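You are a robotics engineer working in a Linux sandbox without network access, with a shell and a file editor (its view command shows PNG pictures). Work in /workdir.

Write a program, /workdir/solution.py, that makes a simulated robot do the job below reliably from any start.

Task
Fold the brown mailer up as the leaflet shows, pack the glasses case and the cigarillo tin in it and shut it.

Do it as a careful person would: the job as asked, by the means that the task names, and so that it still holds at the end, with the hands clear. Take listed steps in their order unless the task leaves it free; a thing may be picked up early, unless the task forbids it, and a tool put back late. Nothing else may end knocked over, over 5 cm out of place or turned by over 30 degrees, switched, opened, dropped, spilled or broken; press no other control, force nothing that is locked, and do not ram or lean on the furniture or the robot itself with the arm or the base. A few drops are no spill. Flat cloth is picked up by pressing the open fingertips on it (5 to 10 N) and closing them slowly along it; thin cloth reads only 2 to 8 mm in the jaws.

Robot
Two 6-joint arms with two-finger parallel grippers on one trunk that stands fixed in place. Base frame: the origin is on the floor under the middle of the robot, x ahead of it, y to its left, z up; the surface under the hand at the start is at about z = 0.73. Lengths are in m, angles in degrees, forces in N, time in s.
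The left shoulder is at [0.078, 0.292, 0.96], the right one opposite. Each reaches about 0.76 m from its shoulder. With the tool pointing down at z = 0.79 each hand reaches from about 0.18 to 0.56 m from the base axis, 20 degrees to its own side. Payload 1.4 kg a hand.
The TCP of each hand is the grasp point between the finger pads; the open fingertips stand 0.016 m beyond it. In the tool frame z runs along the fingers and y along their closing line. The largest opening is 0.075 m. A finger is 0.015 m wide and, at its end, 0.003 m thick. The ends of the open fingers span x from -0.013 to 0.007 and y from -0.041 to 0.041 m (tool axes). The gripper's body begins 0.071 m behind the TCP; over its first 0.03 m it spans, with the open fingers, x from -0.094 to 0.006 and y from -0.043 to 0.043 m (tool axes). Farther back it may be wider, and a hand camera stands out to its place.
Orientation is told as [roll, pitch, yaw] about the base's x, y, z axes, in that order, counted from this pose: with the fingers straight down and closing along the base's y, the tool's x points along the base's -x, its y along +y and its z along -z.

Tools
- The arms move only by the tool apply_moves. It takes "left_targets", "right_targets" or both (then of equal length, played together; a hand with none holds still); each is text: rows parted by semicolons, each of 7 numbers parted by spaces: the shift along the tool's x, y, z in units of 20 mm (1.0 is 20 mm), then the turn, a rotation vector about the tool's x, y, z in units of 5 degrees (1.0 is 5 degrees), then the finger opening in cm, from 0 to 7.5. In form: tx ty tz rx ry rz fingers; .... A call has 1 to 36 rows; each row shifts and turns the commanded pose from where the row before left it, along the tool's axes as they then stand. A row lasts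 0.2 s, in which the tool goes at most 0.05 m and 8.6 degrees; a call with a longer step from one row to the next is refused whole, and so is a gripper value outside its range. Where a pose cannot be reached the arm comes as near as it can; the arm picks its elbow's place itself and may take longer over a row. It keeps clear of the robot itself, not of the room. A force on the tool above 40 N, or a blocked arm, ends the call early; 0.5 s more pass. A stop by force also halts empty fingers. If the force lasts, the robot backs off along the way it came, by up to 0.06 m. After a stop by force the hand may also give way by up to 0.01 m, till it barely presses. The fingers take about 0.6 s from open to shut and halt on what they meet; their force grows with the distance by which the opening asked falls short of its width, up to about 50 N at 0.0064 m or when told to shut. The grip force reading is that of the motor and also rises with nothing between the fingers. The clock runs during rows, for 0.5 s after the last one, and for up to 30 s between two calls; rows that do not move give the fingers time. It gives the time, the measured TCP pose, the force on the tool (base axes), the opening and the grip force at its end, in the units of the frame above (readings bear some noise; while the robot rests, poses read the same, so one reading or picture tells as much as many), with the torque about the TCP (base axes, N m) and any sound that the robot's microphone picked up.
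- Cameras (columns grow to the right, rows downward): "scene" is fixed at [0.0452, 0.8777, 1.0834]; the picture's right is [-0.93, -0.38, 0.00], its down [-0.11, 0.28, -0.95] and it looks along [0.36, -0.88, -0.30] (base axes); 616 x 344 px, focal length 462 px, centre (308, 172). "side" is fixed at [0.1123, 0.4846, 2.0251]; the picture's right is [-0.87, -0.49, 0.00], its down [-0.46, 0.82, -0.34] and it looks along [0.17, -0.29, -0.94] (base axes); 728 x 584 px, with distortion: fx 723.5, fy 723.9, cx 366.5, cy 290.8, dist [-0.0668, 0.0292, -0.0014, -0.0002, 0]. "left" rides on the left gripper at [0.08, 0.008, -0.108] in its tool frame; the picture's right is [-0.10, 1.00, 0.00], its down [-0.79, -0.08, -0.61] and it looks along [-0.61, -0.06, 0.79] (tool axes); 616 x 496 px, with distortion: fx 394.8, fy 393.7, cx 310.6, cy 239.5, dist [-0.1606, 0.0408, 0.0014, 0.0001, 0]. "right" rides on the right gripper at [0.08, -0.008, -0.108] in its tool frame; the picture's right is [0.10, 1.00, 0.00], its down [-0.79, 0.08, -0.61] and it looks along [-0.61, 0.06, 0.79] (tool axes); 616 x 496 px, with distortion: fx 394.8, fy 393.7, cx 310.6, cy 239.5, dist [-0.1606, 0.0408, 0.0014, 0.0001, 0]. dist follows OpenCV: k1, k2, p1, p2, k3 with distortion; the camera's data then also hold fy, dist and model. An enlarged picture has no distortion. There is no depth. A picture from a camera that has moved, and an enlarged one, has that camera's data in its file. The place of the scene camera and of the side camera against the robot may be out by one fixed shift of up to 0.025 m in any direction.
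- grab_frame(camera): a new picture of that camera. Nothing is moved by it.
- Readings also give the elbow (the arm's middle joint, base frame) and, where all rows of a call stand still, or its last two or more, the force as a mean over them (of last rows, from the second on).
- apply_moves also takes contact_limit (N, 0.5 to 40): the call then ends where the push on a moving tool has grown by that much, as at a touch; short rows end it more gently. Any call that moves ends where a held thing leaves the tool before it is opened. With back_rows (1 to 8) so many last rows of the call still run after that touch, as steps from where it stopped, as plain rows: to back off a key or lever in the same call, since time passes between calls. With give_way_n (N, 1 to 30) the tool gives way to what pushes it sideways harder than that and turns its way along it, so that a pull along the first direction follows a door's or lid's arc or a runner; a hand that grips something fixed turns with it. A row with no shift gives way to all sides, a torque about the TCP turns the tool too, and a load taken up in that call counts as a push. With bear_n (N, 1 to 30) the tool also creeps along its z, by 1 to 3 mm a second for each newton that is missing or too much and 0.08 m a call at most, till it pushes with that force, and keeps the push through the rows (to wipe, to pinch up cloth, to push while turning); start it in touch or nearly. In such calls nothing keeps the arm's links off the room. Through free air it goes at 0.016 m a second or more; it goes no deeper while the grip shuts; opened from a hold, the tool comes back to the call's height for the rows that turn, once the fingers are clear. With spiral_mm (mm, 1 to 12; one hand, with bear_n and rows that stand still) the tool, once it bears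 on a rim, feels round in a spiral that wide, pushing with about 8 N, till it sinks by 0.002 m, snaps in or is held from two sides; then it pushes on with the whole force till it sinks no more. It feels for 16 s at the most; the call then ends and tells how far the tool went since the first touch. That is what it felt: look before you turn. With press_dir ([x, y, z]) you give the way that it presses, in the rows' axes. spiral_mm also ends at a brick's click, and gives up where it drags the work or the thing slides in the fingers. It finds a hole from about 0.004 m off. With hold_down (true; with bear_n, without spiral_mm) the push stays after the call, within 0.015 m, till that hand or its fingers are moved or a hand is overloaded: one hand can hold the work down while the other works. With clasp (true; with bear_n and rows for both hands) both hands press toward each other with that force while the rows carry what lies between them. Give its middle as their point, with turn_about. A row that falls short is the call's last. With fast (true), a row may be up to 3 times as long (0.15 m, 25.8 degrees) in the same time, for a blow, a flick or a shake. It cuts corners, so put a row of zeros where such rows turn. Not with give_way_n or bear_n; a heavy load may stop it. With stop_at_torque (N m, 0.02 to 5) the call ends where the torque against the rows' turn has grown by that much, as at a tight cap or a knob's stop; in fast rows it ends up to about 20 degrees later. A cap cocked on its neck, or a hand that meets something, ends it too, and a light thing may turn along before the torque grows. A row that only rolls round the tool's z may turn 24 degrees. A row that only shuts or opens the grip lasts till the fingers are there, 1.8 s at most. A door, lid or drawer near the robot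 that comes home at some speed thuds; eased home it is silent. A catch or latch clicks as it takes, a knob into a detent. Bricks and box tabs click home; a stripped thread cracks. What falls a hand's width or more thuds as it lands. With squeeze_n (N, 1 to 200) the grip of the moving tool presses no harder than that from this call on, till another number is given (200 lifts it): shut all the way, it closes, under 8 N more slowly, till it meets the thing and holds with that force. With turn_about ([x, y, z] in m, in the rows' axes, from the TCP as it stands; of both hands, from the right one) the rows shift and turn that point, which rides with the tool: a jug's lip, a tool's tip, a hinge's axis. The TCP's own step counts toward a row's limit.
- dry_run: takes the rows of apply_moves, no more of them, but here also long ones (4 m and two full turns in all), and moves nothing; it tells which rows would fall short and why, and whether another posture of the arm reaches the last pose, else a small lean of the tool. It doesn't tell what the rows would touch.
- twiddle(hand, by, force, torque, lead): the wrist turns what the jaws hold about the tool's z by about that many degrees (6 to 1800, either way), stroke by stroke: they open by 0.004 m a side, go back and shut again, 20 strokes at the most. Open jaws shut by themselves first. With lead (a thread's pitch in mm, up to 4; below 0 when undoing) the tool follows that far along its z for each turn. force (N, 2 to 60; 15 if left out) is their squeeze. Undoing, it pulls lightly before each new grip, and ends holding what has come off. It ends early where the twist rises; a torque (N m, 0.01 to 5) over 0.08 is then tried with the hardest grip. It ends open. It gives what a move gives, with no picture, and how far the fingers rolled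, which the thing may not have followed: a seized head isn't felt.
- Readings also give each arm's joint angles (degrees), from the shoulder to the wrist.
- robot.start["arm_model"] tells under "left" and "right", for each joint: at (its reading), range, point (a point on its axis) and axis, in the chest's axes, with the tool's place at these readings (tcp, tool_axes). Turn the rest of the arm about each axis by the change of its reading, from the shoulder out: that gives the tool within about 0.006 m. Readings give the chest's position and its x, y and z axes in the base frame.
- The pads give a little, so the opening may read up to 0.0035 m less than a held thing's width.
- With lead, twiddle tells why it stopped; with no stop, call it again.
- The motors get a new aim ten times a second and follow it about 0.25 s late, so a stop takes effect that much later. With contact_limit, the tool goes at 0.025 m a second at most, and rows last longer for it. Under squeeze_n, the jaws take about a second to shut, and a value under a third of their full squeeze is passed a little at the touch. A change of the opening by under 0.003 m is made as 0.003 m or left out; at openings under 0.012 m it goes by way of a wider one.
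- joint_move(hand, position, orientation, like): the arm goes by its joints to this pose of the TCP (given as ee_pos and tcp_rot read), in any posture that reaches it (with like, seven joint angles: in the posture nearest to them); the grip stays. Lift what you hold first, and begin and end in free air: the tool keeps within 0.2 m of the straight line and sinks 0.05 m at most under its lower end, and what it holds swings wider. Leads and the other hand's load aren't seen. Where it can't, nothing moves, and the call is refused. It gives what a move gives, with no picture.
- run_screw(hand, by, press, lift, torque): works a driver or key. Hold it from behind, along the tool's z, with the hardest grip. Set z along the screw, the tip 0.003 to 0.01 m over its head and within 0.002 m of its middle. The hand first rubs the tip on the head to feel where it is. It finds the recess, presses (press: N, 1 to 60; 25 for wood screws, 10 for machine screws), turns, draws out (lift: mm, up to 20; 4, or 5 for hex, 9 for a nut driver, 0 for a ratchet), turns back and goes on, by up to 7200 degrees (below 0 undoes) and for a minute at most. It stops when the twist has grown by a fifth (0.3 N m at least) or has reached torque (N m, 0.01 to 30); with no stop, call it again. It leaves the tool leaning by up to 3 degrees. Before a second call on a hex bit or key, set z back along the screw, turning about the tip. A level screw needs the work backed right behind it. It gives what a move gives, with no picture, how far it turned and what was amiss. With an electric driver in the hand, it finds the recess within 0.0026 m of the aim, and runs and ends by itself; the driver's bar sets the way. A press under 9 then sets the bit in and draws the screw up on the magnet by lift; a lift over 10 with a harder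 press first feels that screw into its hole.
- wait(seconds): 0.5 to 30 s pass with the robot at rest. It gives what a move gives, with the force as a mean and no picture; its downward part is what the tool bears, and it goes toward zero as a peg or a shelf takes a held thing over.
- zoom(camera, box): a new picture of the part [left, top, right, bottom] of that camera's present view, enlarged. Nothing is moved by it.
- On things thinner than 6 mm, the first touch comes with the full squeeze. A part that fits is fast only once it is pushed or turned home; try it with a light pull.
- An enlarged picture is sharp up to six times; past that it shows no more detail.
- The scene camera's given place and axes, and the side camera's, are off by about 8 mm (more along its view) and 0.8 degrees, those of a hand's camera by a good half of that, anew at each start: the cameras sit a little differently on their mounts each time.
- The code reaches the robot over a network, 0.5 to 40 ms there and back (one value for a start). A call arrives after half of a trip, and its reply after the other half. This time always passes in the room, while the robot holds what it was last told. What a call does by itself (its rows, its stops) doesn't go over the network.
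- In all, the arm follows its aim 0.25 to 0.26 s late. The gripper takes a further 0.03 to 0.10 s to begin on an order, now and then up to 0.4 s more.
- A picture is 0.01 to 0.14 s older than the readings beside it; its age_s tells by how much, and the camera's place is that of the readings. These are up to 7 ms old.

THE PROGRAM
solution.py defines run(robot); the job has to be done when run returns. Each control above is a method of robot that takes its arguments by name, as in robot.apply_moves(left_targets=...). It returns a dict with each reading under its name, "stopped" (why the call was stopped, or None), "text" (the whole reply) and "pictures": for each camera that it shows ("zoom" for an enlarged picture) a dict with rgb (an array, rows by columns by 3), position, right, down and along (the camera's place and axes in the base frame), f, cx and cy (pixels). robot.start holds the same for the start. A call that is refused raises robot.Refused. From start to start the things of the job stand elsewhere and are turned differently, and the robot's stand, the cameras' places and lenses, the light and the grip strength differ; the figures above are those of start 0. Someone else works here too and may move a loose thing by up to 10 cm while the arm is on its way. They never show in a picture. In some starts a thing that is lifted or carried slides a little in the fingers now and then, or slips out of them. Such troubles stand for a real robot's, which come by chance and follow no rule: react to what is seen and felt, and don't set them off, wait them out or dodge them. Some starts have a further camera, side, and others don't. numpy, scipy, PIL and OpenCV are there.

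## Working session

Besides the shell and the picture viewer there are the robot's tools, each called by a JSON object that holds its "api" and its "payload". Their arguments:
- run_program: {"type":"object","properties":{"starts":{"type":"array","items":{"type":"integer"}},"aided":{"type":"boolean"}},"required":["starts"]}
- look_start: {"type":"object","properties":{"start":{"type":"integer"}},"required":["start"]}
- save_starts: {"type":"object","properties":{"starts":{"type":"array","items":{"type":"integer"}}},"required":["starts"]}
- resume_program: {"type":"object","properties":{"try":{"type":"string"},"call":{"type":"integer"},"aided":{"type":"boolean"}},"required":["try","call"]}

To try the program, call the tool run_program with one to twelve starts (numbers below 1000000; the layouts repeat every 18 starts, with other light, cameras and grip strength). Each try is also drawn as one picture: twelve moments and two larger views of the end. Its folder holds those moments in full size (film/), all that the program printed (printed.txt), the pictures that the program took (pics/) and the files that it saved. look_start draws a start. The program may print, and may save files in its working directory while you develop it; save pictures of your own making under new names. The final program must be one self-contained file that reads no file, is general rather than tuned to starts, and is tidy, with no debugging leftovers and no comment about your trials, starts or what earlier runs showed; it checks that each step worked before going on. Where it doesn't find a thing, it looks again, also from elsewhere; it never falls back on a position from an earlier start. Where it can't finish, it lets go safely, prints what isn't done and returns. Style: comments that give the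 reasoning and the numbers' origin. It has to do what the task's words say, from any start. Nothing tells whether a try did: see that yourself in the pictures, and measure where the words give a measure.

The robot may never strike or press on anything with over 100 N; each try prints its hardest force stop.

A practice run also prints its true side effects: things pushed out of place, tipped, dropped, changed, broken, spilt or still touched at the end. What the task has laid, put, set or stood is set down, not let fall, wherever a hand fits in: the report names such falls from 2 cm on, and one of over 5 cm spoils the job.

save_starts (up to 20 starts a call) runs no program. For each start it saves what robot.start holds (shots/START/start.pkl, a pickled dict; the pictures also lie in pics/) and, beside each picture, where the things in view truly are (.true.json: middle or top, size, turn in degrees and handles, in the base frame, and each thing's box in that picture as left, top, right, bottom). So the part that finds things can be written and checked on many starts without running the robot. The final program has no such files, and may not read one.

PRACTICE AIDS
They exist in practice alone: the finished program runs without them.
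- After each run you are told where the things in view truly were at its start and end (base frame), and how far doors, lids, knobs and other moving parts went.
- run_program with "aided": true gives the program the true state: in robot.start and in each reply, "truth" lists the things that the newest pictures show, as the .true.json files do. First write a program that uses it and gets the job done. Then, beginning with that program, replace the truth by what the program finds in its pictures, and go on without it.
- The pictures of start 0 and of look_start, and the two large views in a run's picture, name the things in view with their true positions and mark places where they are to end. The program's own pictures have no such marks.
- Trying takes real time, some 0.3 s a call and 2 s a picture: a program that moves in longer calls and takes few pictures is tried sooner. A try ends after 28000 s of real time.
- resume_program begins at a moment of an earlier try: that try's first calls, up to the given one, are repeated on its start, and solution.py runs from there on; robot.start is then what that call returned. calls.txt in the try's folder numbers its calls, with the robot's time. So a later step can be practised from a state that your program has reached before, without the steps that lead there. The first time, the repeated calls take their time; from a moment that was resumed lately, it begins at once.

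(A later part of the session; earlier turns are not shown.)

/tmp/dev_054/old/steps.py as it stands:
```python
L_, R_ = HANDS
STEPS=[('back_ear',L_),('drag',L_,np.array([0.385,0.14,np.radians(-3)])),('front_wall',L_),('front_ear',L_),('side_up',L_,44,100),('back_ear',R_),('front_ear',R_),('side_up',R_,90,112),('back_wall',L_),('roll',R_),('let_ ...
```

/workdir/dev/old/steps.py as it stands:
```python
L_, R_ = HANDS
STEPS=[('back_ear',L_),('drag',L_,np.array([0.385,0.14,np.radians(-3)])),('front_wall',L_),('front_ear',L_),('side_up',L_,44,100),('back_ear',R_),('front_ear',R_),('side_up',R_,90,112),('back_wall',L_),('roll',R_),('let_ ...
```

```bash
cd /workdir; cat dev/job.py
```

```text
# ---------------------------------------------------------------- looking, holding and sliding

LETTER = {'left': 'L', 'right': 'R'}
LID = ('lid', 'flap', 'wingL', 'wingR')
MOMENT = 1.26  # N mm with which a crease resists, per mm of its length, from the force readings while folding
FINAL_PLACE = np.array([0.378, 0.17, 0])  # from here both arms reach round the standing lid, and clear the trunk at the rolls
Flap = namedtuple('Flap', 'names hinge e length width')  # a panel to lift: creases, a point on them, its direction when flat


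def lean(yaw=0, pitch=0, roll=0):
    """Hand attitude in the box frame; pitch points the fingers toward the lid, roll toward the left."""
    return turn(U, roll) @ turn(V, -pitch) @ turn(UP, yaw) @ R0


def rise(e, deg):
    """The direction of a panel that lay along e and has risen by deg, and the way in which it folds on."""
    t = np.radians(deg)
    return e * np.cos(t) + UP * np.sin(t), UP * np.cos(t) - e * np.sin(t)


def few(ways, n=5):
    return [ways[i] for i in np.linspace(0, len(ways) - 1, n).round().astype(int)]


def via(keys, n):
    """n rows evenly along a table of key values."""
    keys = np.array(keys, float)
    return np.column_stack([np.interp(np.linspace(0, len(keys) - 1, n), range(len(keys)), k) for k in keys.T])


class Bench(Rig):
    """What the steps share: finding things, and one hand holding the mailer while the other works."""

    def __init__(self, robot):
        super().__init__(robot)
        self.goods, self.packed, self.rolled = {}, [], []
        self.place = self.table = self.board = self.taken_from = None

    def angle(self, *names):
        return sum(self.world.angles()[n] for n in names)

    def panel(self, name, **folds):
        """The axes and the shift that take a point of the flat blank to where it is on this panel, folded so."""
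        Rs, ts = fold({**self.world.angles(), **folds})
        return Rs[NAMES.index(name)], ts[NAMES.index(name)] * 1000

    def look(self, slid=1.5, sd=8, others=(), **folds):
        """Updates the estimate, given that the mailer may have slid by some mm and that these creases should stand so.

        others lists different ways in which they may have come to stand."""
        world, views = self.world, [self.view(h) for h in HANDS] + [self.close_up()]
        for view, name in product(views, [arm.load for arm in self.arm.values() if arm.load]):
            view.hidden |= cv2.dilate(coloured(view, name), np.ones((15, 15)))
        world.expect(sd, **folds)
        x, P, doubted, fits = world.x, world.P, world.doubted, []
        for mm in (slid, 20):
            world.x, world.P, world.doubted = x.copy(), P.copy(), doubted
            world.drift(mm)
            world.update(views, others)
            fits.append((world.match(views) - 0.03 * len(fits), world.x, world.P))
            if fits[0][0] > 0.8:
                break
        share, world.x, world.P = max(fits, key=lambda f: f[0])
        if share < 0.55:
            world.x, world.P, world.doubted = x, P, doubted
            raise Lost('the mailer is not where it was')
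        return views

    def survey(self):
        """Finds the mailer and the goods from above, trying other vantage points if one of them does not show."""
        views, world = [], self.world
        x, P, doubted = world.x.copy(), world.P.copy(), world.doubted
        for spots in ([(0.33, 0.33, -0.12, 1.04, 20), (0.26, 0.33, -0.12, 0.97, 0)],
                      [(0.40, 0.45, -0.30, 1.02, 25), (0.30, 0.18, -0.35, 1.0, 10)]):
            for ahead, left, right, z, pitch in spots:
                self.move({h: [Way(np.array([ahead, y, z]), lean(0, pitch), 0)] for h, y in zip(HANDS, (left, right))}, 0.04, 8, rest=2)
                views += [self.view(h) for h in HANDS]
            views.append(self.view('scene'))
            world.x, world.P, world.doubted = x.copy(), P.copy(), doubted
            world.locate(views)
            seen = {n: find_goods(world, views, n, TABLE + BOARD) for n in GOODS if n not in self.packed}
            self.goods.update({n: pose for n, pose in seen.items() if pose is not None})
            if world.match(views) > 0.55 and all(pose is not None for pose in seen.values()):
                break
        if world.match(views) < 0.55:
            world.x, world.P, world.doubted = x, P, doubted
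            raise Lost('the mailer is not to be seen')
        return views

    def calibrate(self):
        """Looks at the flat blank from three attitudes of each hand, which tells the joints' errors apart; maps the table."""
        views = self.survey()
        self.move({'left': [Way(np.array([0.27, 0.5, 0.98]), lean(30), 7.5)], 'right': [Way(np.array([0.3, -0.35, 0.98]), R0, 7.5)]}, 0.04, 8)
        for h, s in SIDE.items():
            arm, home, errors = self.arm[h], self.arm[h].aim, []
            for u, v, z, yaw, tilt in ((60, 100, 150, 0, 0), (30, 120, 100, -55, 20), (60, 60, 100, 50, 10)):
                p = self.to_base([u, s * v, z])
                out = (p - arm.kin.pt[0]) * [1, 1, 0]
                tilt += max(0, np.linalg.norm(out) - 0.42) * 200  # farther out, the hand has to lean to reach
                R = turn(np.cross(out, UP), tilt) @ lean(np.degrees(np.arctan2(out[1], out[0])) + s * yaw)
                self.move({h: [Way(p, R, 7.5)]}, 0.04, 8, rest=2)
                views.append(self.view(h))
                self.world.update(views[-1:])
                errors.append(views[-1].mount_error(arm.opening))
                if self.world.match(views[-1:]) < 0.5:
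                    raise Lost('the mailer is not where it was')
            errors = [e for e in errors if e is not None]
            if errors:
                self.world.observe(self.world.at[h + ' cam'][:3], np.median(errors, 0), 0.0005)
            self.move({h: [home]}, 0.04, 8)
        self.table = self.world.free_table(views)
        self.board = dict(self.goods)

    def working_place(self):
        """Where the flat blank should lie: near the middle of where both arms have room for every step, and clear of other things."""
        tipped = self.angle('back') > 12
        Rs, ts = fold({})
        flat = np.einsum('nij,nj->ni', Rs[EDGE_PANEL], EDGE_AT) + ts[EDGE_PANEL]
        # The front wall may overhang the table. The stand leans back by 30 degrees, which leaves a raised lid 6 cm more.
        flat = flat[(flat[:, 0] > -0.065) & (flat[:, 0] < (0.24 if tipped else 1))]
        margin = np.where(np.abs(flat[:, 1]) > 0.2, 0.022, 0.012)  # a finger must fit beside each side panel

        def crowding(pose):
            room = sample(self.table, cell(flat @ rotmat(UP * pose[2]).T + [*pose[:2], 0])[None])[0]
            return np.maximum(margin - room, 0).max() + (room == 0).mean()

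        now = self.world.pose
        poses = np.array(list(product(np.arange(0.37 if tipped else 0.335, 0.421, 0.005), np.arange(0.09, 0.251, 0.01), np.radians([-8, -5, -2, 1]))))
        cost = np.linalg.norm((poses - FINAL_PLACE + UP * 0.02) * [1, 0.6, 0.15], axis=1) + 12 * np.array([crowding(p) for p in poses])
        k = np.argsort(cost)[:60]
        on_way = [max(crowding(now + (p - now) * t) for t in (0.4, 0.6, 0.8)) for p in poses[k]]
        return poses[k[np.argmin(cost[k] + 2 * np.array(on_way))]]

    def in_place(self, slackness=1):
        return self.place is None or (np.abs(self.world.pose - self.place) < np.array([0.007, 0.012, 0.055]) * slackness).all()

    def holding(self, h):
        return self.arm[h].aim.force.any()

    def on_front_wall(self, w):
        return self.packed and self.to_box(w.p)[0] < -50

    def lift_off(self, h, by=0.04):
        aim = self.arm[h].aim
        if self.on_front_wall(aim):
            self.let_go(h, 3, 0.05)
        else:
            self.move({h: [slack(aim), slack(aim, by)]})

    def let_go(self, h, grip=4, by=0.08):
        """Opens the jaws, draws the hand back along its fingers as far as there is room, and raises them over the walls."""
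        w = slack(self.arm[h].aim)._replace(grip=grip)
        self.move({h: [slack(self.arm[h].aim), w]}, rest=1)

        def out(d):
            back = w._replace(p=w.p - w.R[:, 2] * d)
            return [back, slack(back, max(0, TABLE + 0.1 - (back.p + back.R @ TIP)[2]))]

        need = min(0, self.room(h, [w]) - 0.003)
        self.move({h: out(self.best(h, np.linspace(by, 0, 4), out, -1, need))})

    def park(self, h):
        if self.holding(h):
            self.lift_off(h)
        self.travel(h, Way(np.array([0.3, 0.42 if h == 'left' else -0.25, 0.97]), R0, 7.5))

    def holds(self, h, spots, press):
        """Ways to hold the mailer: shut fingers pressing on its floor or on a side wall's ridge, or a grip on its front wall."""
        s = SIDE[h]
        if abs(spots[0][1]) > 90:
            return [self.way((u, v, 71), lean(0, pitch, -s * roll), 0, -press * UP) for u, v in spots for pitch in (0, 15) for roll in (50, 58)]
        if self.packed:
            return [self.way((u, v, 46), lean(yaw, 0, -s * roll), 0, -6 * UP) for u, v in spots for roll in (25, 40, 10) for yaw in (90, -90)]
        leans = [(0, 10, 20), (0, 25, 35), (-30, 20, 30), (-60, 10, 20), (-60, 20, 35), (0, 10, 45), (-30, 35, 20),
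                 (-30, 30, 45), (-90, 0, 45), (30, 25, 30), (0, 45, 15), (0, 25, 20), (-30, 20, 15), (0, 25, 5)]
        return [self.way((u, v, 3), lean(s * yaw, pitch, -s * roll), 0, -press * UP) for u, v in spots for yaw, pitch, roll in leans]

    def carried(self, w, start, end):
        """The way point moved along with the mailer from one pose to another."""
        D = rotmat(UP * (end[2] - start[2]))
        return Way([*end[:2], 0] + D @ (w.p - [*start[:2], 0]), D @ w.R, w.grip, np.r_[D @ w.force[:3], D @ w.force[3:]])

    def hold(self, h, w):
        planned = self.world.pose
        if self.holding(h):
            self.lift_off(h)
        if self.room(h, [slack(w, 0.03), w]) < 0.005:
            self.park(OTHER[h])
        self.travel(h, slack(w, 0.045)._replace(grip=3) if self.on_front_wall(w) else slack(w, 0.03))
        self.look()
        w = self.carried(w, planned, self.world.pose)
        if self.on_front_wall(w):
            self.move({h: [slack(w)._replace(grip=3)]}, 0.015)
            self.move({h: [slack(w)]}, rest=2, squeeze_n=50)
        elif self.packed:  # the ridge is only 7 mm wide
            self.move({h: [slack(w, 0.005)]}, 0.015)
            self.settle(h, 0.001)
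        self.move({h: [slack(w), w]}, 0.01)

    def pair(self, h, options, plan, spots, off=(), enough=0.015, press=16, **folds):
        """Picks an option for hand h and a hold near one of the spots for the other hand, so that both have room, and takes the hold.

        folds tells how far the work will swing its panels, which the holding hand must keep clear of. A press of 16 N
        keeps the blank from turning, and leaves room under the robot's stop at 40 N for the joints' friction."""
        g = OTHER[h]
        if self.holding(h):
            self.lift_off(h)
        now = self.arm[g].aim
        if self.holding(g) and np.linalg.norm(self.to_box(now.p + now.R @ TIP)[:2] - spots, axis=1).min() < 15:
            for option in options[:9]:
                if self.room(h, plan(option), off=off) > 0.006:
                    return option
        stages = [{}] + [{n: deg * k for n, deg in folds.items()} for k in np.linspace(0.12, 1, 8) if folds]
        holds = []
        for w in self.holds(g, spots, press):
            body = self.sweep(g, [w])
            if body.spare > 0:
                upper = body.true[(body.true[:, 2] > TABLE + 0.03) & (np.linalg.norm(body.true[:, :3] - w.p, axis=1) > 0.025)]
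                if all(self.world.off_card(upper, NAMES[2 if self.packed else 1:], **f) > 0.002 for f in stages):
                    holds.append((w, body))
        best = (-0.006, None, None)
        for option in options:
            mine = self.sweep(h, plan(option), off)
            for w, body in holds if mine.spare > best[0] else ():
                best = max(best, (min(mine.spare, body.spare + 0.005, gap(mine, body), enough), option, w), key=lambda b: b[0])
            if best[0] >= enough:
                break
        if best[1] is None:
            raise Halt('there is no room for both arms')
        self.hold(g, best[2])
        return best[1]

    def work(self, h, ways, step, rest=0):
        """Hand h pushes along these way points while the holding hand leans against each push; the table takes the rest."""
        ways, hold = fill(self.arm[h].aim, ways, step, 7), self.arm[OTHER[h]].aim
        pushes = [w.force[:3] * [1, 1, 0] for w in ways]
        forces = [-0.8 * f + hold.force[:3] * UP if self.packed else -0.55 * f - UP * max(16, 1.9 * np.linalg.norm(f)) for f in pushes]
        braced = [hold._replace(force=np.r_[f, np.cross(hold.R @ TIP, f)]) for f in forces]
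        self.move({h: ways, OTHER[h]: braced}, 0.05, 8, rest=rest)

    def on_ear(self, h, wall, pitch, grip=0, force=(0, 0, 0)):
        """Astride the standing back ear, with the back wall risen by so many degrees."""
        r, t = rise(U, wall)
        return self.way([59, SIDE[h] * 95, 1.5] + r * 33 + t * 26, lean(0, pitch), grip, force)

    def drag(self):
        """Slides the mailer to its place: by the left back ear while that is free, else by the front wall."""
        h = 'left'
        self.park('right')
        if self.holding(h):
            self.lift_off(h)

        def handle(o, grip=0):
            if self.rolled:
                return self.way((-59, 30, 46), lean(o[1], 0, -o[0]), grip, -UP)
            return self.on_ear(h, self.angle('back'), o[0], grip, -UP)

        def path(o):
            return [self.carried(handle(o), self.world.pose, p) for p in np.linspace(self.world.pose, self.place, 5)]

        o = self.best(h, list(product((0, 12, 24, -12, 36), (90, -90))), path)
        self.travel(h, slack(handle(o, 4), 0.045))
        self.look()
        self.move({h: [slack(handle(o, 4))]}, 0.015)
        self.move({h: [slack(handle(o))]}, rest=2, squeeze_n=50)
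        self.gripped(h, 0.003)
        self.move({h: path(o)}, 0.012, 3)
        self.settle(h)
        self.world.x[self.world.at['box']] = self.place
        self.let_go(h, by=0.05)
        self.look(8)

    def gripped(self, h, width, more=0.005):
        """The pads give by up to 3.5 mm, but empty jaws read under 1 mm."""
        if not max(width - 0.006, 0.0008) < self.arm[h].opening < width + more:
            raise Halt('the %s hand has missed its grip' % h)
```

```bash
cd /workdir; sed -n 1,330p dev/steps.py
```

```text
# ---------------------------------------------------------------- the steps

# How a side wall stands after a failed roll (sprung back, or down but not clicked), and the lid once the hand has left it.
WALL_STATES = {h: [{'outer' + n: a, 'top' + n: b, 'inner' + n: c} for a, b, c in ((52, 52, 62), (90, 70, 110))] for h, n in LETTER.items()}
LID_STATES = [{'lid': 91, 'flap': 88}, {'lid': 55, 'flap': 57}]


class Job(Bench):
    """A crease keeps about 0.56 of the angle to which it was bent and held, so 90 degrees take some 155."""

    def edge_lift(self, P, R):
        """Way points that lift a flat panel by friction, one open finger's pad pressed against its cut edge: near, bite, lift, off."""
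        c, e, L = P.hinge, P.e, P.length
        need = MOMENT * P.width / L
        # Friction (0.5) must carry the lift with some to spare. A side panel gets less, or its other creases would buckle.
        press, top = (min(1 + 3 * need, 10.5), 50) if len(P.names) == 1 else (5, 70)

        def at(r, z, force=(0, 0, 0)):
            return self.way(c + e * r + UP * z, R, 7.5, force, np.sign(R[:, 1] @ e))

        lift = []
        for deg in range(5, top + 1, 5):
            r, t = rise(e, deg)
            lift.append(at(L * r @ e, L * r[2], t * need * min(1, deg / 20) - r * press * (1 - deg / 150)))
        bite = [at(L + 6, 0, -3 * UP), at(L, 0, -4.5 * e - 1.5 * UP), at(L, 0, -press * e)]
        return [at(L + 7, 30), at(L + 6, 8)], bite, lift, [at(L * r @ e + 10, L * r[2] + 2), at(L + 9, L * 0.6)]

    def raise_edge(self, h, P, R):
        """Leaves the panel standing some 17 degrees high, enough to get a finger behind it."""
        near = self.edge_lift(P, R)[0]
        self.travel(h, near[0])
        self.move({h: near[1:]}, 0.012)
        self.look()
        near, bite, lift, off = self.edge_lift(P, R)
        self.move({h: near[1:]})
        self.settle(h)
        self.move({h: bite[:1]}, 0.004)
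        high = np.clip((self.arm[h].true()[0] - bite[0].p)[2], -0.002, 0.005)  # the fingertip has felt where the table is
        bite, lift = [[w._replace(p=w.p + UP * high) for w in ways] for ways in (bite, lift)]
        self.move({h: bite[1:2]}, 0.003)
        self.work(h, bite[2:] + lift, 0.006)
        self.work(h, off, 0.01)
        self.look(3, **{P.names[0]: 18})
        if self.angle(*P.names) < 8:
            raise Halt('the panel did not come up')

    def push(self, hinge, e, length, deg, need, R, grip, drop=12, press=2.2):
        """The outer finger's pad against the back of a panel that stands at deg, overlapping its edge by drop mm.

        While the panel is low, the finger also presses toward the crease so as not to slip off."""
        r, t = rise(e, deg)
        across = np.cross(e, UP)
        down = unit(R[:, 2] - across * (R[:, 2] @ across))
        tip = r * length + down * min(drop, length * r[2] - 4) if down @ t < 0 else r * (length - drop)
        force = need * (t - r * np.interp(deg, (20, 45, 90), (press, 0.6 * press, 0)))
        return self.way(hinge + UP * 1.5 + tip - t * 1.5, R, grip, force, np.sign(R[:, 1] @ e))

    def push_over(self, h, P, R, ways, step, rest):
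        """Gets behind the panel, raising it first if it lies flat, and pushes it along ways(), which starts from its angle."""
        lies_flat = self.angle(*P.names) < 10
        if lies_flat:
            self.raise_edge(h, P, R)
        path = ways()
        first = self.nudged(path[0], P.e * 10)
        if lies_flat:
            self.move({h: [slack(first, 0.02)]}, 0.015)
        else:
            self.travel(h, slack(first, 0.02))
        self.move({h: [first]}, 0.015)
        self.work(h, path, step, rest)
        return path

    def crease_flat(self, h, panel, attitude, options, top, spots, enough=0.015, **also):
        """Folds a panel of the flat blank over to top degrees. An option is (place, lean along the crease, tilt, opening)."""
        name = panel(options[0]).names[0]

        def over(o, start):
            P = panel(o)
            need = MOMENT * P.width / (P.length - 8)
            # The front wall's flat ears land on the side panels at the end and have to bend too.
            last, press = (2.6, 1.6) if name == 'front' else (1, 2)
            return [self.push(P.hinge, P.e, P.length, deg, need * np.interp(deg, (start, start + 18, 130, 150), (0.3, 1, 1, last)),
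                              attitude(o, o[2]), o[3], press=press) for deg in np.linspace(start, top, 24)]

        def plan(o):
            near, bite, lift, _ = self.edge_lift(panel(o), attitude(o, 7))
            return [near[1], bite[2], lift[-1]] + few(over(o, 20))

        o = self.pair(h, options, plan, spots, [n for n in ('bearL', 'bearR') if n != name], enough, **{name: top})
        self.push_over(h, panel(o), attitude(o, 7), lambda: over(o, self.angle(name)), 0.007, 20 if name == 'front' else 12)
        back = [slack(w) for w in over(o, 0.6 * top - 15)[::-4]]
        self.work(h, back + [slack(back[-1], 0.04)], 0.015)
        self.look(3, **{name: 86}, **also)

    def back_ear(self, h):
        s = SIDE[h]
        self.crease_flat(h, lambda o: Flap(['bear' + LETTER[h]], np.array([o[0], s * 95, 0]), s * V, 54.3, 62),
                         lambda o, tilt: lean(0, o[1], -s * tilt), list(product([88], (0, 12, 24, 36), (10, 25, 40), [3])),
                         150, [(30, -s * 20), (30, -s * 50), (10, -s * 50)])

    def front_wall(self, h):
        """The hand pushes as nearly in line with the holding one as room allows, or it would turn the blank."""
        s = SIDE[h]
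        self.crease_flat(h, lambda o: Flap(['front'], np.array([-59, s * o[0], 0]), -U, 68, 190),
                         lambda o, tilt: turn(V, -tilt) @ lean(s * 90, 0, -s * o[1]),
                         [(v, roll, 7, 5) for v in (26, 33, 40, 48, 58) for roll in (24, 30)],
                         157, [(28, 0)], 0.005, fearL=-16, fearR=-16)

    def on_panel(self, name, uv, along, edge, grip, force=(0, 0, 0), tip=None, **folds):
        """The jaws astride a panel, folded as given: fingertips at uv, fingers along and straight edge facing these ways of the blank."""
        R, t = self.panel(name, **folds)
        z = unit(along)
        x = unit(edge - z * (z @ edge))
        return self.way(R @ [*uv, 0] + t, R @ np.column_stack([x, np.cross(z, x), z]), grip, force, tip=tip)

    def front_ear(self, h):
        """Grips the ear of the standing front wall and turns it in. An option is (slant, how far the hand is turned at first)."""
        s, name = SIDE[h], 'fear' + LETTER[h]

        def at(o, deg, grip=0, wall=91):  # a little inward: any pull outward would undo the front wall's crease
            return self.on_panel(name, (-98, s * 130), turn(UP, s * o[0]) @ U, -s * V, grip, **{'front': wall, name: deg})

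        def astride(o, deg, wall, spare=0, push=0):
            """The hand is turned to o[1] already; its nearer pad lies spare mm from the end of the ear, which stands at deg."""
            w, behind = at(o, o[1], 0, wall), np.radians(o[1] - deg)
            grip = min(7.5, 4 + (o[1] - ear) * 0.07)
            off = w.R[:, 1] * np.sign(w.R[:, 1] @ (at(o, o[1] - 10, 0, wall).p - w.p))
            shift = w.R[:, 0] * max(0, 46 - 54 * np.cos(behind)) + off * (54 * np.sin(behind) + 1.5 + spare - grip * 5) - UP * 10
            return Way(w.p + shift / 1000, w.R, grip, np.r_[-off * push, np.cross(w.R @ TIP, -off * push) * 0.5])

        def open_round(o):
            return astride(o, ear, self.angle('front'), np.interp(o[1] - ear, (0, 35), (18, 7)))

        ear = self.angle(name)
        options = [(slant, ear + ahead) for ahead in (0, 20, 35, 50, 62, 72) for slant in (0, -15, 15, -30, 30)]
        o = self.pair(h, options, lambda o: [open_round(o)] + [at(o, deg) for deg in (max(o[1], 20), 100, 153)],
                      [(30, -s * 20), (30, -s * 50), (10, -s * 50)], **{name: 153})
        self.travel(h, slack(open_round(o), 0.05))
        self.look()
        ear = self.angle(name)
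        self.move({h: [open_round(o)]})
        drawn = [astride(o, deg, 91, 0, 2.5) for deg in np.arange(ear, o[1] - 22, 7)]
        self.move({h: drawn + [at(o, o[1], self.arm[h].aim.grip), at(o, o[1])]}, 0.01, rest=2, squeeze_n=20)
        self.gripped(h, 0.003, 0.015)  # the ear may still lie slantwise in the jaws
        self.move({h: [at(o, deg) for deg in np.arange(153, o[1], -8)[::-1]]}, deg=8.3, rest=12)
        self.move({h: [at(o, deg) for deg in range(140, 89, -10)] + [at(o, 90, 2)]}, rest=1)
        self.lift_off(h, 0.05)
        self.look(3, **{name: 85})

    def inner_hinge(self, h, u, outer, hook):
        """Where the inner wall turns, with the hook's bend shared alike by the two creases of the top strip."""
        e = SIDE[h] * V
        return U * u + e * 98.2 + rise(e, outer)[0] * 68.1 + rise(e, outer + hook / 2)[0] * 6.7

    def side_up(self, h, outer, hook):
        """Creases a side: the outer wall up to one angle, then the hook (top strip and inner wall) over to the other."""
        s, n = SIDE[h], LETTER[h]
        P = Flap(['top' + n, 'inner' + n], np.array([-5, s * 170, 0]), s * V, 68.3, 112)

        def path(o):
            now = self.angle('outer' + n), max(self.angle(*P.names), 18)
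            keys = [now, (5, 45), (0.3 * outer, 55), (0.55 * outer, 55), (0.83 * outer, 55), (outer, 65), (outer, 90), (outer, hook)]
            return [self.push(self.inner_hinge(h, -5, A, K), s * V, 65.3, A + K, 1.8, lean(0, o[0], -s * o[1]),
                              np.interp(A + K, (20, 60), (4.5, 3)), 15, 1.5) for A, K in via(np.maximum(keys, now), 29)]

        def plan(o):
            near, bite, lift, _ = self.edge_lift(P, lean(0, o[0], -s * 7))
            return [near[1], bite[2], lift[-1]] + few(path(o))

        o = self.pair(h, list(product((0, 12, 24, 36), (15, 30))), plan, [(10, -s * 30), (10, -s * 55), (-12, -s * 20), (-12, -s * 45)])
        ways = self.push_over(h, P, lean(0, o[0], -s * 7), lambda: path(o), 0.01, 8)
        self.work(h, [slack(w, 0.003) for w in ways[:12:-3]] + [slack(ways[13], 0.05)], 0.015)
        self.world.expect(3, **{'inner' + n: 8})
        self.look(3, **{'outer' + n: 0.54 * outer, 'top' + n: 0.43 * hook})

    def back_wall(self, h):
        """Swings the back wall up by its ear, as far as the hand can pitch in one stroke. Once it stands, the hand keeps it there."""
        s, start = SIDE[h], self.angle('back')

        def stroke(pitch):
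            end = min(94, start + 48 - pitch)
            return [self.on_ear(h, deg, 48 - end + deg, 0, -UP * np.interp(deg, (55, 90), (0, 6))) for deg in np.linspace(start, end, 9)], end

        pitch = self.pair(h, [p for p in (-20, -12, -4, 4, 12, 20) if p > min(start - 56, 19)], lambda p: few(stroke(p)[0], 3),
                          [(-10, -s * 10), (10, -s * 20), (-20, -s * 30)], back=90)
        if np.linalg.norm(stroke(pitch)[0][0].p - self.arm[h].aim.p) > 0.03:
            self.travel(h, slack(stroke(pitch)[0][0], 0.045)._replace(grip=4))
            self.look()
        ways, end = stroke(pitch)
        self.move({h: [slack(ways[0])._replace(grip=3)]}, 0.015)
        self.move({h: [slack(ways[0])]}, rest=2, squeeze_n=50)
        self.gripped(h, 0.003)
        self.move({h: ways}, rest=3)
        if end > 88:
            self.move({h: [self.on_ear(h, 91, 45, 0, -10 * UP)]})
            self.lift_off(OTHER[h], 0.11)
            self.look(3, 5, back=89)
        else:
            back = ways[::-1][:1 + int(8 * 24 / (end - start))]
            self.move({h: back + [slack(back[-1])._replace(grip=3)]}, rest=1)
            self.look(3, back=0.37 * end)

    def roll(self, h):
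        """Rolls a side wall over its two ears with the corner in the open jaws, pinches it, and presses its tabs home."""
        s, n = SIDE[h], LETTER[h]
        e, outer, hook = s * V, self.angle('outer' + n), self.angle('top' + n, 'inner' + n)
        pinched = outer + hook > 240

        def at(u, pitch, v, z, tilt, grip, inward, down):
            return self.way((u, s * v, z), lean(0, pitch, -s * tilt), grip, -e * inward - UP * down, s)

        def swing(o):
            """The inner finger leads the hook over the ears, the outer one brings the wall up behind it."""
            ways, low = [], min(outer, 60)
            for a in np.linspace(low - 10, 82, 14):
                k, r, need = [np.interp(a, (low, low + 17, 82), x) for x in ((hook, hook + 8, max(70, hook + 8)), (22, 22, 28), (0.3, 2, 2.7))]
                along, t = rise(e, a + k)
                p = self.inner_hinge(h, 0, a, 10) + UP * 1.5 + along * r - t * 1.5
                span = np.clip(p[2] - 30, 0, 42)
                ways.append(at(*o, p @ e + span, p[2] - span, 45, span / 7, -need * t @ e, -need * t[2]))
            return ways

        def close(o):
            keys = [(*o, 47, 45, 6, 2.5, 2), (*o, 48, 30, 5.4, 3, 2.5), (*o, 47, 15, 4.8, 3, 3),
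                    (22, 44, 43, 5, 4, 2.5, 4), (26, 47, 36, 0, 3.2, 2, 4), (26, 47, 30, 0, 2.4, 1, 2)]
            return [at(u, pitch, 99.7, *k) for u, pitch, *k in via(keys, 16)]

        def heel(z, grip, down=0):
            """At a pitch of 47 degrees the gripper's heel reaches the wall's ridge while the fingers still pinch its foot."""
            return self.way((-36, s * 94.8, z), lean(0, 47), grip, -down * UP, tip=HEEL)

        def plan(o):
            return few(swing(o), 3) * (not pinched) + few(close(o), 3) + [heel(70, 0, 14)]

        options = [(15, 40), (20, 46), (5, 32)]
        if self.rolled:  # the pinch jolts the holding hand, whose reading must stay under the robot's stop
            o = self.pair(h, options, plan, [(-10, -s * 30), (-10, -s * 50), (10, -s * 40)], LID, press=11)
        else:  # the other hand holds the back wall
            o = self.best(h, options, plan, off=LID)
        self.travel(h, slack(heel(150, 3) if pinched else swing(o)[0], 0.02))
        self.look()
        self.move({h: [heel(86, 3)] if pinched else swing(o) + close(o)}, 0.01)
        self.heard = ''
        for z, squeeze in ((83, 35), (81, 50), (78, 50), (84, 50), (80, 50)):  # the tabs may drag on the floor: then lower and harder
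            self.move({h: [heel(z, 1.6), heel(z + 4, 0)]}, rest=5, squeeze_n=squeeze)
            if not 0.004 < self.arm[h].opening < 0.0105:  # two walls and an ear are 9 mm
                continue
            for down in (3, 11):
                self.move({h: [heel(73, 0, down)]}, 0.005, rest=2, squeeze_n=5)  # the light pinch keeps the tabs over the slots
            if 'click' in self.heard:
                break
        self.let_go(h)
        if 'click' in self.heard:
            self.world.lock(*[k + n for k in ('outer', 'top', 'inner', 'fear', 'bear')])
            self.rolled.append(h)
            self.look(5)
        else:
            self.world.expect(3, **{'fear' + n: 88, 'bear' + n: 88})
            self.look(5, 8, WALL_STATES[h][1:], **WALL_STATES[h][0])

    def first_side(self):
        for _ in range(8):
            if self.holding('left') and self.angle('back') > 80:
                break
            self.back_wall('left')
        else:
            raise Halt('the back wall does not stay up')
        self.roll('right')
        if self.rolled:
            self.let_go('left')
            self.world.expect(2, back=89)
            self.look(3, bearL=self.angle('bearL'))

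    def jaws(self, pose, floor, end, slant, grip):
        """Across a thing that lies so, slanting toward one end so that the box's walls are missed; the tips 3 mm above its floor."""
        R = rotmat(UP * (pose[2] + np.pi * end)) @ lean(0, slant)
        return Way([*pose[:2], floor + 0.003] + unit(R[:, 0] * [1, 1, 0]) * 0.002 - R @ (TIP + [0.005, 0, 0]), R, grip)

    def spot(self, h, name, floor, was):
        """Where the hand's camera sees the thing, the same way round as it was."""
        now = find_goods(self.world, [self.view(h)], name, floor)
        if now is None:
            raise Lost('the %s is not where it was' % name)
        return now - UP * np.pi * np.round((now[2] - was[2]) / np.pi)

    def pick_up(self, h, name, put):
        """Grips the thing in its middle and lifts it a little. Gives the slant of the hand."""
        if name not in self.goods:
            raise Lost('the %s is not to be seen' % name)

        def pick(o):
            return self.jaws(self.goods[name], floor, *o, 7.5)

        def vantage(slant):
            """From 11 cm the camera sees both ends, and the more upright the better."""
            R = self.jaws(self.goods[name], floor, o[0], slant, 0).R
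            return Way([*self.goods[name][:2], floor + 0.02] - R @ [-0.035, 0, 0.11], R, 7.5)

        for _ in range(4):  # until it is still seen, from just above, where the hand has gone for it
            on_board = name in self.board and np.linalg.norm((self.goods[name] - self.board[name])[:2]) < 0.03
            floor = TABLE + BOARD * on_board
            o = self.best(h, [(end, slant) for slant in (20, 30, 10, 40) for end in (0, 1)], lambda o: [pick(o)] + put(o[1]))
            self.travel(h, vantage(self.best(h, (0, 10, 20, 30, 40), lambda slant: [vantage(slant)], off=NAMES)))
            was, self.goods[name] = self.goods[name], self.spot(h, name, floor, self.goods[name])
            if (np.abs(self.goods[name] - was) < [0.02, 0.02, 0.2]).all():
                self.travel(h, slack(pick(o), 0.03))
                self.settle(h)
                near = self.spot(h, name, floor, self.goods[name])
                if (np.abs(near - self.goods[name]) < [0.02, 0.02, 0.2]).all():
                    break
                self.goods[name] = near
        else:
            raise Lost('the %s does not stay where it is seen' % name)
        self.move({h: [pick(o)]}, 0.008)
        self.taken_from = pick(o)._replace(grip=0)
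        self.move({h: [self.taken_from]}, rest=4, squeeze_n=25)
        self.gripped(h, GOODS[name][0][1])
        self.arm[h].load = name
        self.move({h: [slack(self.taken_from, 0.03)]})
        return o[1]

    def pack(self, name):
        """Lays the thing lengthwise on what is in the box already, in the very middle: the wings come down 10 mm from its ends."""
        h, size = 'right', GOODS[name][0]
        arm, wide = self.arm[h], size[1] * 100 + 0.7
        level = TABLE + 2 * HALF + sum(GOODS[n][0][2] for n in self.packed)
        high, off = TABLE + 0.095 - level, np.zeros(3)  # the walls are 68 mm high
```

```bash
cd /workdir; sed -n 330,600p dev/steps.py
```

```text
        def put(slant, grip=0, up=0):
            return slack(self.jaws(np.r_[self.to_base([-2, 0, 0])[:2], self.world.pose[2] + np.pi / 2] - off, level, 0, slant, grip), up)

        self.park('left')
        slant = self.pick_up(h, name, lambda slant: [put(slant, wide, high), put(slant, wide)])
        self.travel(h, self.nudged(put(slant, 0, high), [-35, -200, 0]))
        self.look()
        self.gripped(h, size[1])
        self.move({h: [self.nudged(put(slant, 0, high), -20 * U), put(slant, 0, high)]})
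        self.settle(h)
        # It may have been gripped off its middle, or have slid in the jaws since.
        middle, astray = np.r_[self.to_base([-2, 0, 0])[:2], self.world.pose[2] + np.pi / 2], arm.true()[0] - arm.aim.p
        along = self.world.frame()[0][:, 1]
        off = along * np.clip((self.spot(h, name, level + high + astray[2], middle) - middle - astray) @ along, -0.03, 0.03)
        self.move({h: [put(slant, 0, high - 0.01)]})
        self.settle(h)
        self.move({h: [put(slant, 0, 0.012), put(slant, 0, -0.002)]}, 0.012, rest=1)
        arm.load = None
        self.move({h: [put(slant, wide)]}, rest=2)
        self.move({h: [put(slant, wide, high), self.nudged(put(slant, wide, high), [-20, -20, 10])]})
        if not self.inside(name, self.look(3)):
            raise Lost('the %s is not in the box' % name)
        self.packed.append(name)

    def inside(self, name, views):
        """Whether some view shows 15 square cm of that thing's colour through the box's mouth."""
        for view in views:
            Rc, eye, _ = self.world.camera(view, self.world.x)
            mouth = np.array([self.to_base([u, v, 68]) for u, v in ((-59, -92), (59, -92), (59, 92), (-59, 92))])
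            C = (mouth - eye) @ Rc
            if C[:, 2].min() > 0.02:
                shown = cv2.fillConvexPoly(np.zeros_like(view.hidden), view.pix(C).astype(np.int32), 1) & coloured(view, name)
                if shown.sum() * (C[:, 2].mean() / view.f[0]) ** 2 > 0.0015 * 0.5:
                    return True
        return False

    def flap(self, h):
        """Bends the flap to about 105 degrees only: its spring against the front wall is what keeps the lid shut."""
        s = SIDE[h]

        def at(o, deg, grip=0, pull=0, lid=0):
            D = turn(UP, s * o[0])
            return self.on_panel('flap', (241.5 + 22, s * 45), D @ -U, D @ V * s, grip, pull * U, TIP, lid=lid, flap=deg)

        def path(o):
            start = self.angle('flap')
            return [at(o, deg, 0, np.interp(deg - start, (0, 15), (0, 2.2))) for deg in np.linspace(start, o[1], 15)]

        def astride(grip, back=0):
            w = at(o, self.angle('flap'), grip, 0, self.angle('lid'))
            return w._replace(p=w.p - w.R[:, 2] * back)

        o = self.pair(h, [(slant, top) for top in (104, 94, 84) for slant in (90, 78, 66)], lambda o: few(path(o)),
                      [(-59, -s * 30), (-59, -s * 50)], enough=0.004, flap=105, lid=3)
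        self.travel(h, astride(4, 0.06))
        self.look()
        self.move({h: [astride(4)]}, 0.02)
        self.settle(h)
        self.move({h: [astride(0)]}, rest=2, squeeze_n=50)
        self.gripped(h, 0.003)
        self.work(h, path(o), 0.02, rest=8)
        self.work(h, [at(o, deg) for deg in np.linspace(o[1], 0.56 * o[1], 7)[1:]], 0.02)
        self.let_go(h, 3, 0.06)
        self.world.expect(3, lid=0)
        self.look(3, flap=0.55 * o[1])

    def wing(self, h):
        """One finger pushes the wing round, then the jaws pinch it against the lid, so that it stays past 90 degrees."""
        s, name = SIDE[h], 'wing' + LETTER[h]

        def at(o, deg, need=0, off=0, grip=7.5):
            """The front finger's innermost corner on the wing's outer face; the lid gives by 3 degrees a newton."""
            lid = self.angle('lid') + 3 * need * np.cos(np.radians(deg))
            R, t = self.panel(name, lid=lid, **{name: deg})
            hand = lean(s * o[0], 0, -s * o[1])
            tip = TIP + [-0.005 * s * np.sign(hand[1, 0]), -np.sign(hand[0, 1]) * grip / 200, 0]
            spot = [187, s * (87.5 + np.interp(deg, (140, 175), (44, 30))), -np.interp(deg, (0, 90), (6, 1.5)) - off]
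            return self.way(R @ spot + t, hand, grip, R @ [0, s * 0.15 * (deg < 100), 1] * need, tip=tip)

        def plan(o):
            return [at(o, 0, 0, 14)] + [at(o, deg, 3.2) for deg in (0, 50, 90, 125)] + [at(o, 175, 0, 0, 0.6)]

        o = self.pair(h, [(90, 45), (90, 38), (-90, 75), (-90, 68), (90, 32), (-90, 62)], plan,
                      [(-59, -s * 30), (-59, -s * 50), (-59, s * 25)], ('flap',), **{name: 160})
        self.travel(h, self.nudged(at(o, self.angle(name), 0, 14), s * 40 * V))
        self.look()
        start = self.angle(name)
        self.move({h: [at(o, start, 0, 14)]})
        ways = [at(o, deg, np.interp(deg - start, (0, 15), (1, 3.2))) for deg in np.linspace(start, 125, 20)]
        ways += [at(o, deg, need, 0, grip) for deg, need, grip in via([(130, 3.2, 7), (145, 3, 3.5), (160, 1, 1.8), (175, 0, 0.6)], 10)]
        self.work(h, ways, 0.01)
        self.move({h: [ways[-1]._replace(grip=0)]}, rest=10, squeeze_n=12)
        back = [at(o, deg, 0, 3, grip) for deg, grip in via([(160, 2.5), (135, 5), (110, 7), (85, 7.5)], 7)]
        self.work(h, back + [self.nudged(back[-1], s * 40 * V)], 0.025)
        self.world.expect(3, lid=self.angle('lid'))
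        self.look(3, **{name: 98})

    def on_lid(self, h, roll, lid, flap, pitch, r, spare, back, down):
        """One fingertip on the flap, r from its crease, the other on the lid or spare short of it, pushing back and down so hard."""
        (A, a), (B, b) = [self.panel(n, lid=lid, flap=flap) for n in ('lid', 'flap')]
        hinge, front, across = A @ [127, 0, -1.5] + a, B @ [241.5 + r, -SIDE[h] * 20, -1.5] + b, turn(V, -pitch) @ U
        span = min((hinge - front) @ A[:, 2] / (across @ A[:, 2]) + spare, 75)
        return self.way(front + across * span / 2, turn(V, -pitch) @ lean(-SIDE[h] * 90, 0, -SIDE[h] * roll), span / 10, U * back - UP * down)

    def reopen(self, h, spots):
        """A lid that has been down yields too easily for its flap to be curled: shut fingers under the flap's end bend it back."""
        def path(o):
            end = rise(U, self.angle('lid') + 90)[0] * 114.5 + rise(U, self.angle('lid', 'flap') + 90)[0] * 61
            start, R = np.degrees(np.arctan2(end[2], -end[0])), turn(V, -o[0]) @ lean(-SIDE[h] * 90, 0, -SIDE[h] * o[1])
            return [self.push(np.array([56, 0, 68]), -U, np.linalg.norm(end), deg, 1.5, R, 0, 18, 0.5)
                    for deg in np.linspace(start, start + self.angle('lid') + 32, 20)]

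        o = self.pair(h, list(product((40, 30), (15, 30))), lambda o: few(path(o)), spots, press=13)
        self.travel(h, self.nudged(path(o)[0], [-25, 0, -5]))
        ways = path(o)
        self.move({h: ways}, 0.015, rest=10)
        self.move({h: [self.nudged(ways[-1], [-130, 0, -20])]})
        self.look(5, 10, lid=4, flap=self.angle('flap'))

    def shut(self, h):
        """Curls the flap under until it rests on the wings, brings the lid down so that all three enter the box, and presses it home."""
        s = SIDE[h]

        def path(o):
            """The forces are those of the two creases on the fingers. The front finger guides the flap in from just over the front wall."""
            lid, flap, pitch = self.angle('lid'), self.angle('flap'), o[1]
            keys = [(lid, flap, pitch, 42, 26, 0, 0), (lid + 7, flap + 16, pitch, 42, 22, 0, 2), (lid + 10, 90, pitch, 40, 18, 1.2, 4.5),
                    (lid + 11, 105, pitch, 38, 16, 2.6, 6), (lid + 12, 117, pitch - 3, 38, 14, 4, 6.5),
                    (lid + 15, 117, pitch - 6, 38, 0, 3.5, 7), (max(26, lid + 19), 117, pitch - 7, 38, 0, 2.5, 7.5),
                    (38, 117, -6, 38, 0, 3.5, 7.5), (46, 117, -3, 40, 0, 4, 8), (54, 117, 5, 41, 0, 4, 7.5), (62, 117, 14, 40, 0, 3, 7),
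                    (70, 115, 18, 32, 0, 1.5, 7)]
            return [self.on_lid(h, o[0], *k) for k in via(keys, 3 * len(keys) - 2)]

        def press(lid, r, pitch, grip, force):
            """The rear finger alone, square on the lid at r from its crease; a push along the lid would make it slide."""
            R, t = self.panel('lid', lid=lid)
            return self.way(R @ [127 + r, -s * 20, -1] + t, turn(V, -pitch) @ lean(-s * 90, 0, -s * o[0]), grip, force * R[:, 2], s)

        o, ridge = (20, 0), [(-25, -s * 95.5)]
        if 15 < self.angle('lid') < 65:
            self.reopen(h, ridge)
        if self.angle('lid') < 65:
            o = self.pair(h, [(roll, pitch) for pitch in (0, 8, 16) for roll in (20, 30)],
                          lambda o: [slack(path(o)[0], 0.025)] + few(path(o), 7), ridge, press=13)
            self.travel(h, slack(path(o)[0], 0.025))
            self.look()
            ways = path(o)
            self.move({h: ways[:13]}, 0.01, rest=1)
            self.move({h: ways[13:16]}, 0.01, rest=4, squeeze_n=14)  # the jaws must hold the corner before the lid goes on
            down = [press(*k) for k in via([(74, 64, 12, 6.5, 8), (80, 64, 4, 7.5, 9), (91, 64, -4, 7.5, 11)], 7)]
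            self.move({h: ways[16:] + down}, 0.01, rest=6)
            self.move({h: [slack(down[-1], up) for up in (0, 0.05)]})
            self.look(5, 8, LID_STATES[1:], **LID_STATES[0])
            if self.angle('lid') < 65:
                raise Halt('the lid sprang open')
        w = press(90, 98, 0, 0, 9)
        self.travel(h, slack(w, 0.05))
        self.move({h: [slack(w), w]}, 0.012, rest=12)
        self.move({h: [slack(w), slack(w, 0.1)]})
        self.look(3, 8, LID_STATES[1:], **LID_STATES[0])

    def steps(self):
        """What is to be done, how, how to tell that it is, and the creases that a failed attempt may have left anywhere."""
        L, R = HANDS

        def crease(what, act, least, *names, also=(), states=()):
            return what, act, lambda: self.angle(*names) >= least, names + also, states

        def slide(where):
            where = cache(where)

            def there():
                self.place = where()
                return self.in_place(1.5)
            return 'slide the mailer within reach', self.drag, there, ()

        def roomy():
            """Where the leaflet's stand keeps the flat blank too near the robot, the lid has to come off the table first."""
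            return self.place[0] > 0.367 or self.angle('back') > 12

        return [
            ('find the mailer', self.calibrate, lambda: self.table is not None, ()),
            crease('fold the left back ear', lambda: self.back_ear(L), 65, 'bearL'),
            slide(self.working_place),
            crease('fold the right back ear', lambda: self.back_ear(R), 65, 'bearR'),
            ('tip the lid up', lambda: self.back_wall(L), roomy, ('back',)),
            slide(lambda: self.working_place() if self.angle('back') > 12 else self.place),
            crease('raise the front wall', lambda: self.front_wall(L), 84, 'front', also=('fearL', 'fearR')),
            crease('fold the left front ear', lambda: self.front_ear(L), 72, 'fearL', also=('front',)),
            crease('crease the left side', lambda: self.side_up(L, 44, 100), 55, 'outerL', 'topL', 'innerL'),
            crease('fold the right front ear', lambda: self.front_ear(R), 72, 'fearR', also=('front',)),
            crease('crease the right side', lambda: self.side_up(R, 90, 112), 80, 'outerR', 'topR', 'innerR'),
            slide(lambda: FINAL_PLACE + U * np.clip(self.place[0] - FINAL_PLACE[0], 0, 0.01)),
            ('raise the back wall and roll the right side', self.first_side, lambda: R in self.rolled,
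             ('back', 'outerR', 'topR', 'innerR'), WALL_STATES[R]),
            ('roll the left side', lambda: self.roll(L), lambda: L in self.rolled, ('outerL', 'topL', 'innerL'), WALL_STATES[L]),
            *[('pack the ' + n, lambda n=n: self.pack(n), lambda n=n: n in self.packed, ()) for n in GOODS],
            crease('fold the flap', lambda: self.flap(R), 42, 'flap', also=('lid',)),
            crease('fold the right wing', lambda: self.wing(R), 88, 'wingR', also=('lid',)),
            crease('fold the left wing', lambda: self.wing(L), 88, 'wingL', also=('lid',)),
            crease('shut the lid', lambda: self.shut(L), 87, 'lid', also=('flap',), states=LID_STATES)]

    def hands_off(self):
        """Frees both hands and raises them; a thing that is still in the jaws is first put back."""
        for h, arm in self.arm.items():
            if arm.load and arm.opening > 0.03:
                self.travel(h, slack(self.taken_from, 0.03))
                self.move({h: [self.taken_from]}, 0.008, rest=1)
            arm.load = None
            if (arm.aim.p + arm.aim.R @ TIP)[2] < TABLE + 0.2:
                self.let_go(h, max(arm.aim.grip, 3) if arm.aim.grip else max(arm.opening * 100 + 0.7, 3), 0.04)

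    def recover(self, trouble, creases, states):
        self.hands_off()
        self.world.expect(15, **{n: self.angle(n) for n in creases})
        if not isinstance(trouble, Lost):
            return self.look(8, others=states)
        if self.table is not None:
            for h in HANDS:
                self.park(h)
            self.survey()

    def attempt(self, what, act, done, creases, states=()):
        """Up to four tries at one step, each from what is seen after the last."""
        trouble = None
        for _ in range(4):
            try:
                if trouble:
                    self.recover(trouble, creases, states)
                    trouble = None
                if not done() and not self.in_place(3) and self.angle('lid') < 20:
                    self.drag()
                if not done():
                    act()
                if done():
                    return
            except (Halt, self.robot.Refused) as error:
                trouble = error
        raise Halt(trouble or 'it does not stay')


def run(robot):
    job = Job(robot)
    todo = job.steps()
    try:
        while todo:
            job.attempt(*todo[0])
            todo.pop(0)
    except Halt as why:
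        print('Not done: %s (%s).' % (', '.join(step[0] for step in todo), why))
    try:
        job.hands_off()
        for h in HANDS:
            job.park(h)
    except (Halt, robot.Refused) as why:
        print('The hands could not be parked (%s).' % why)
```

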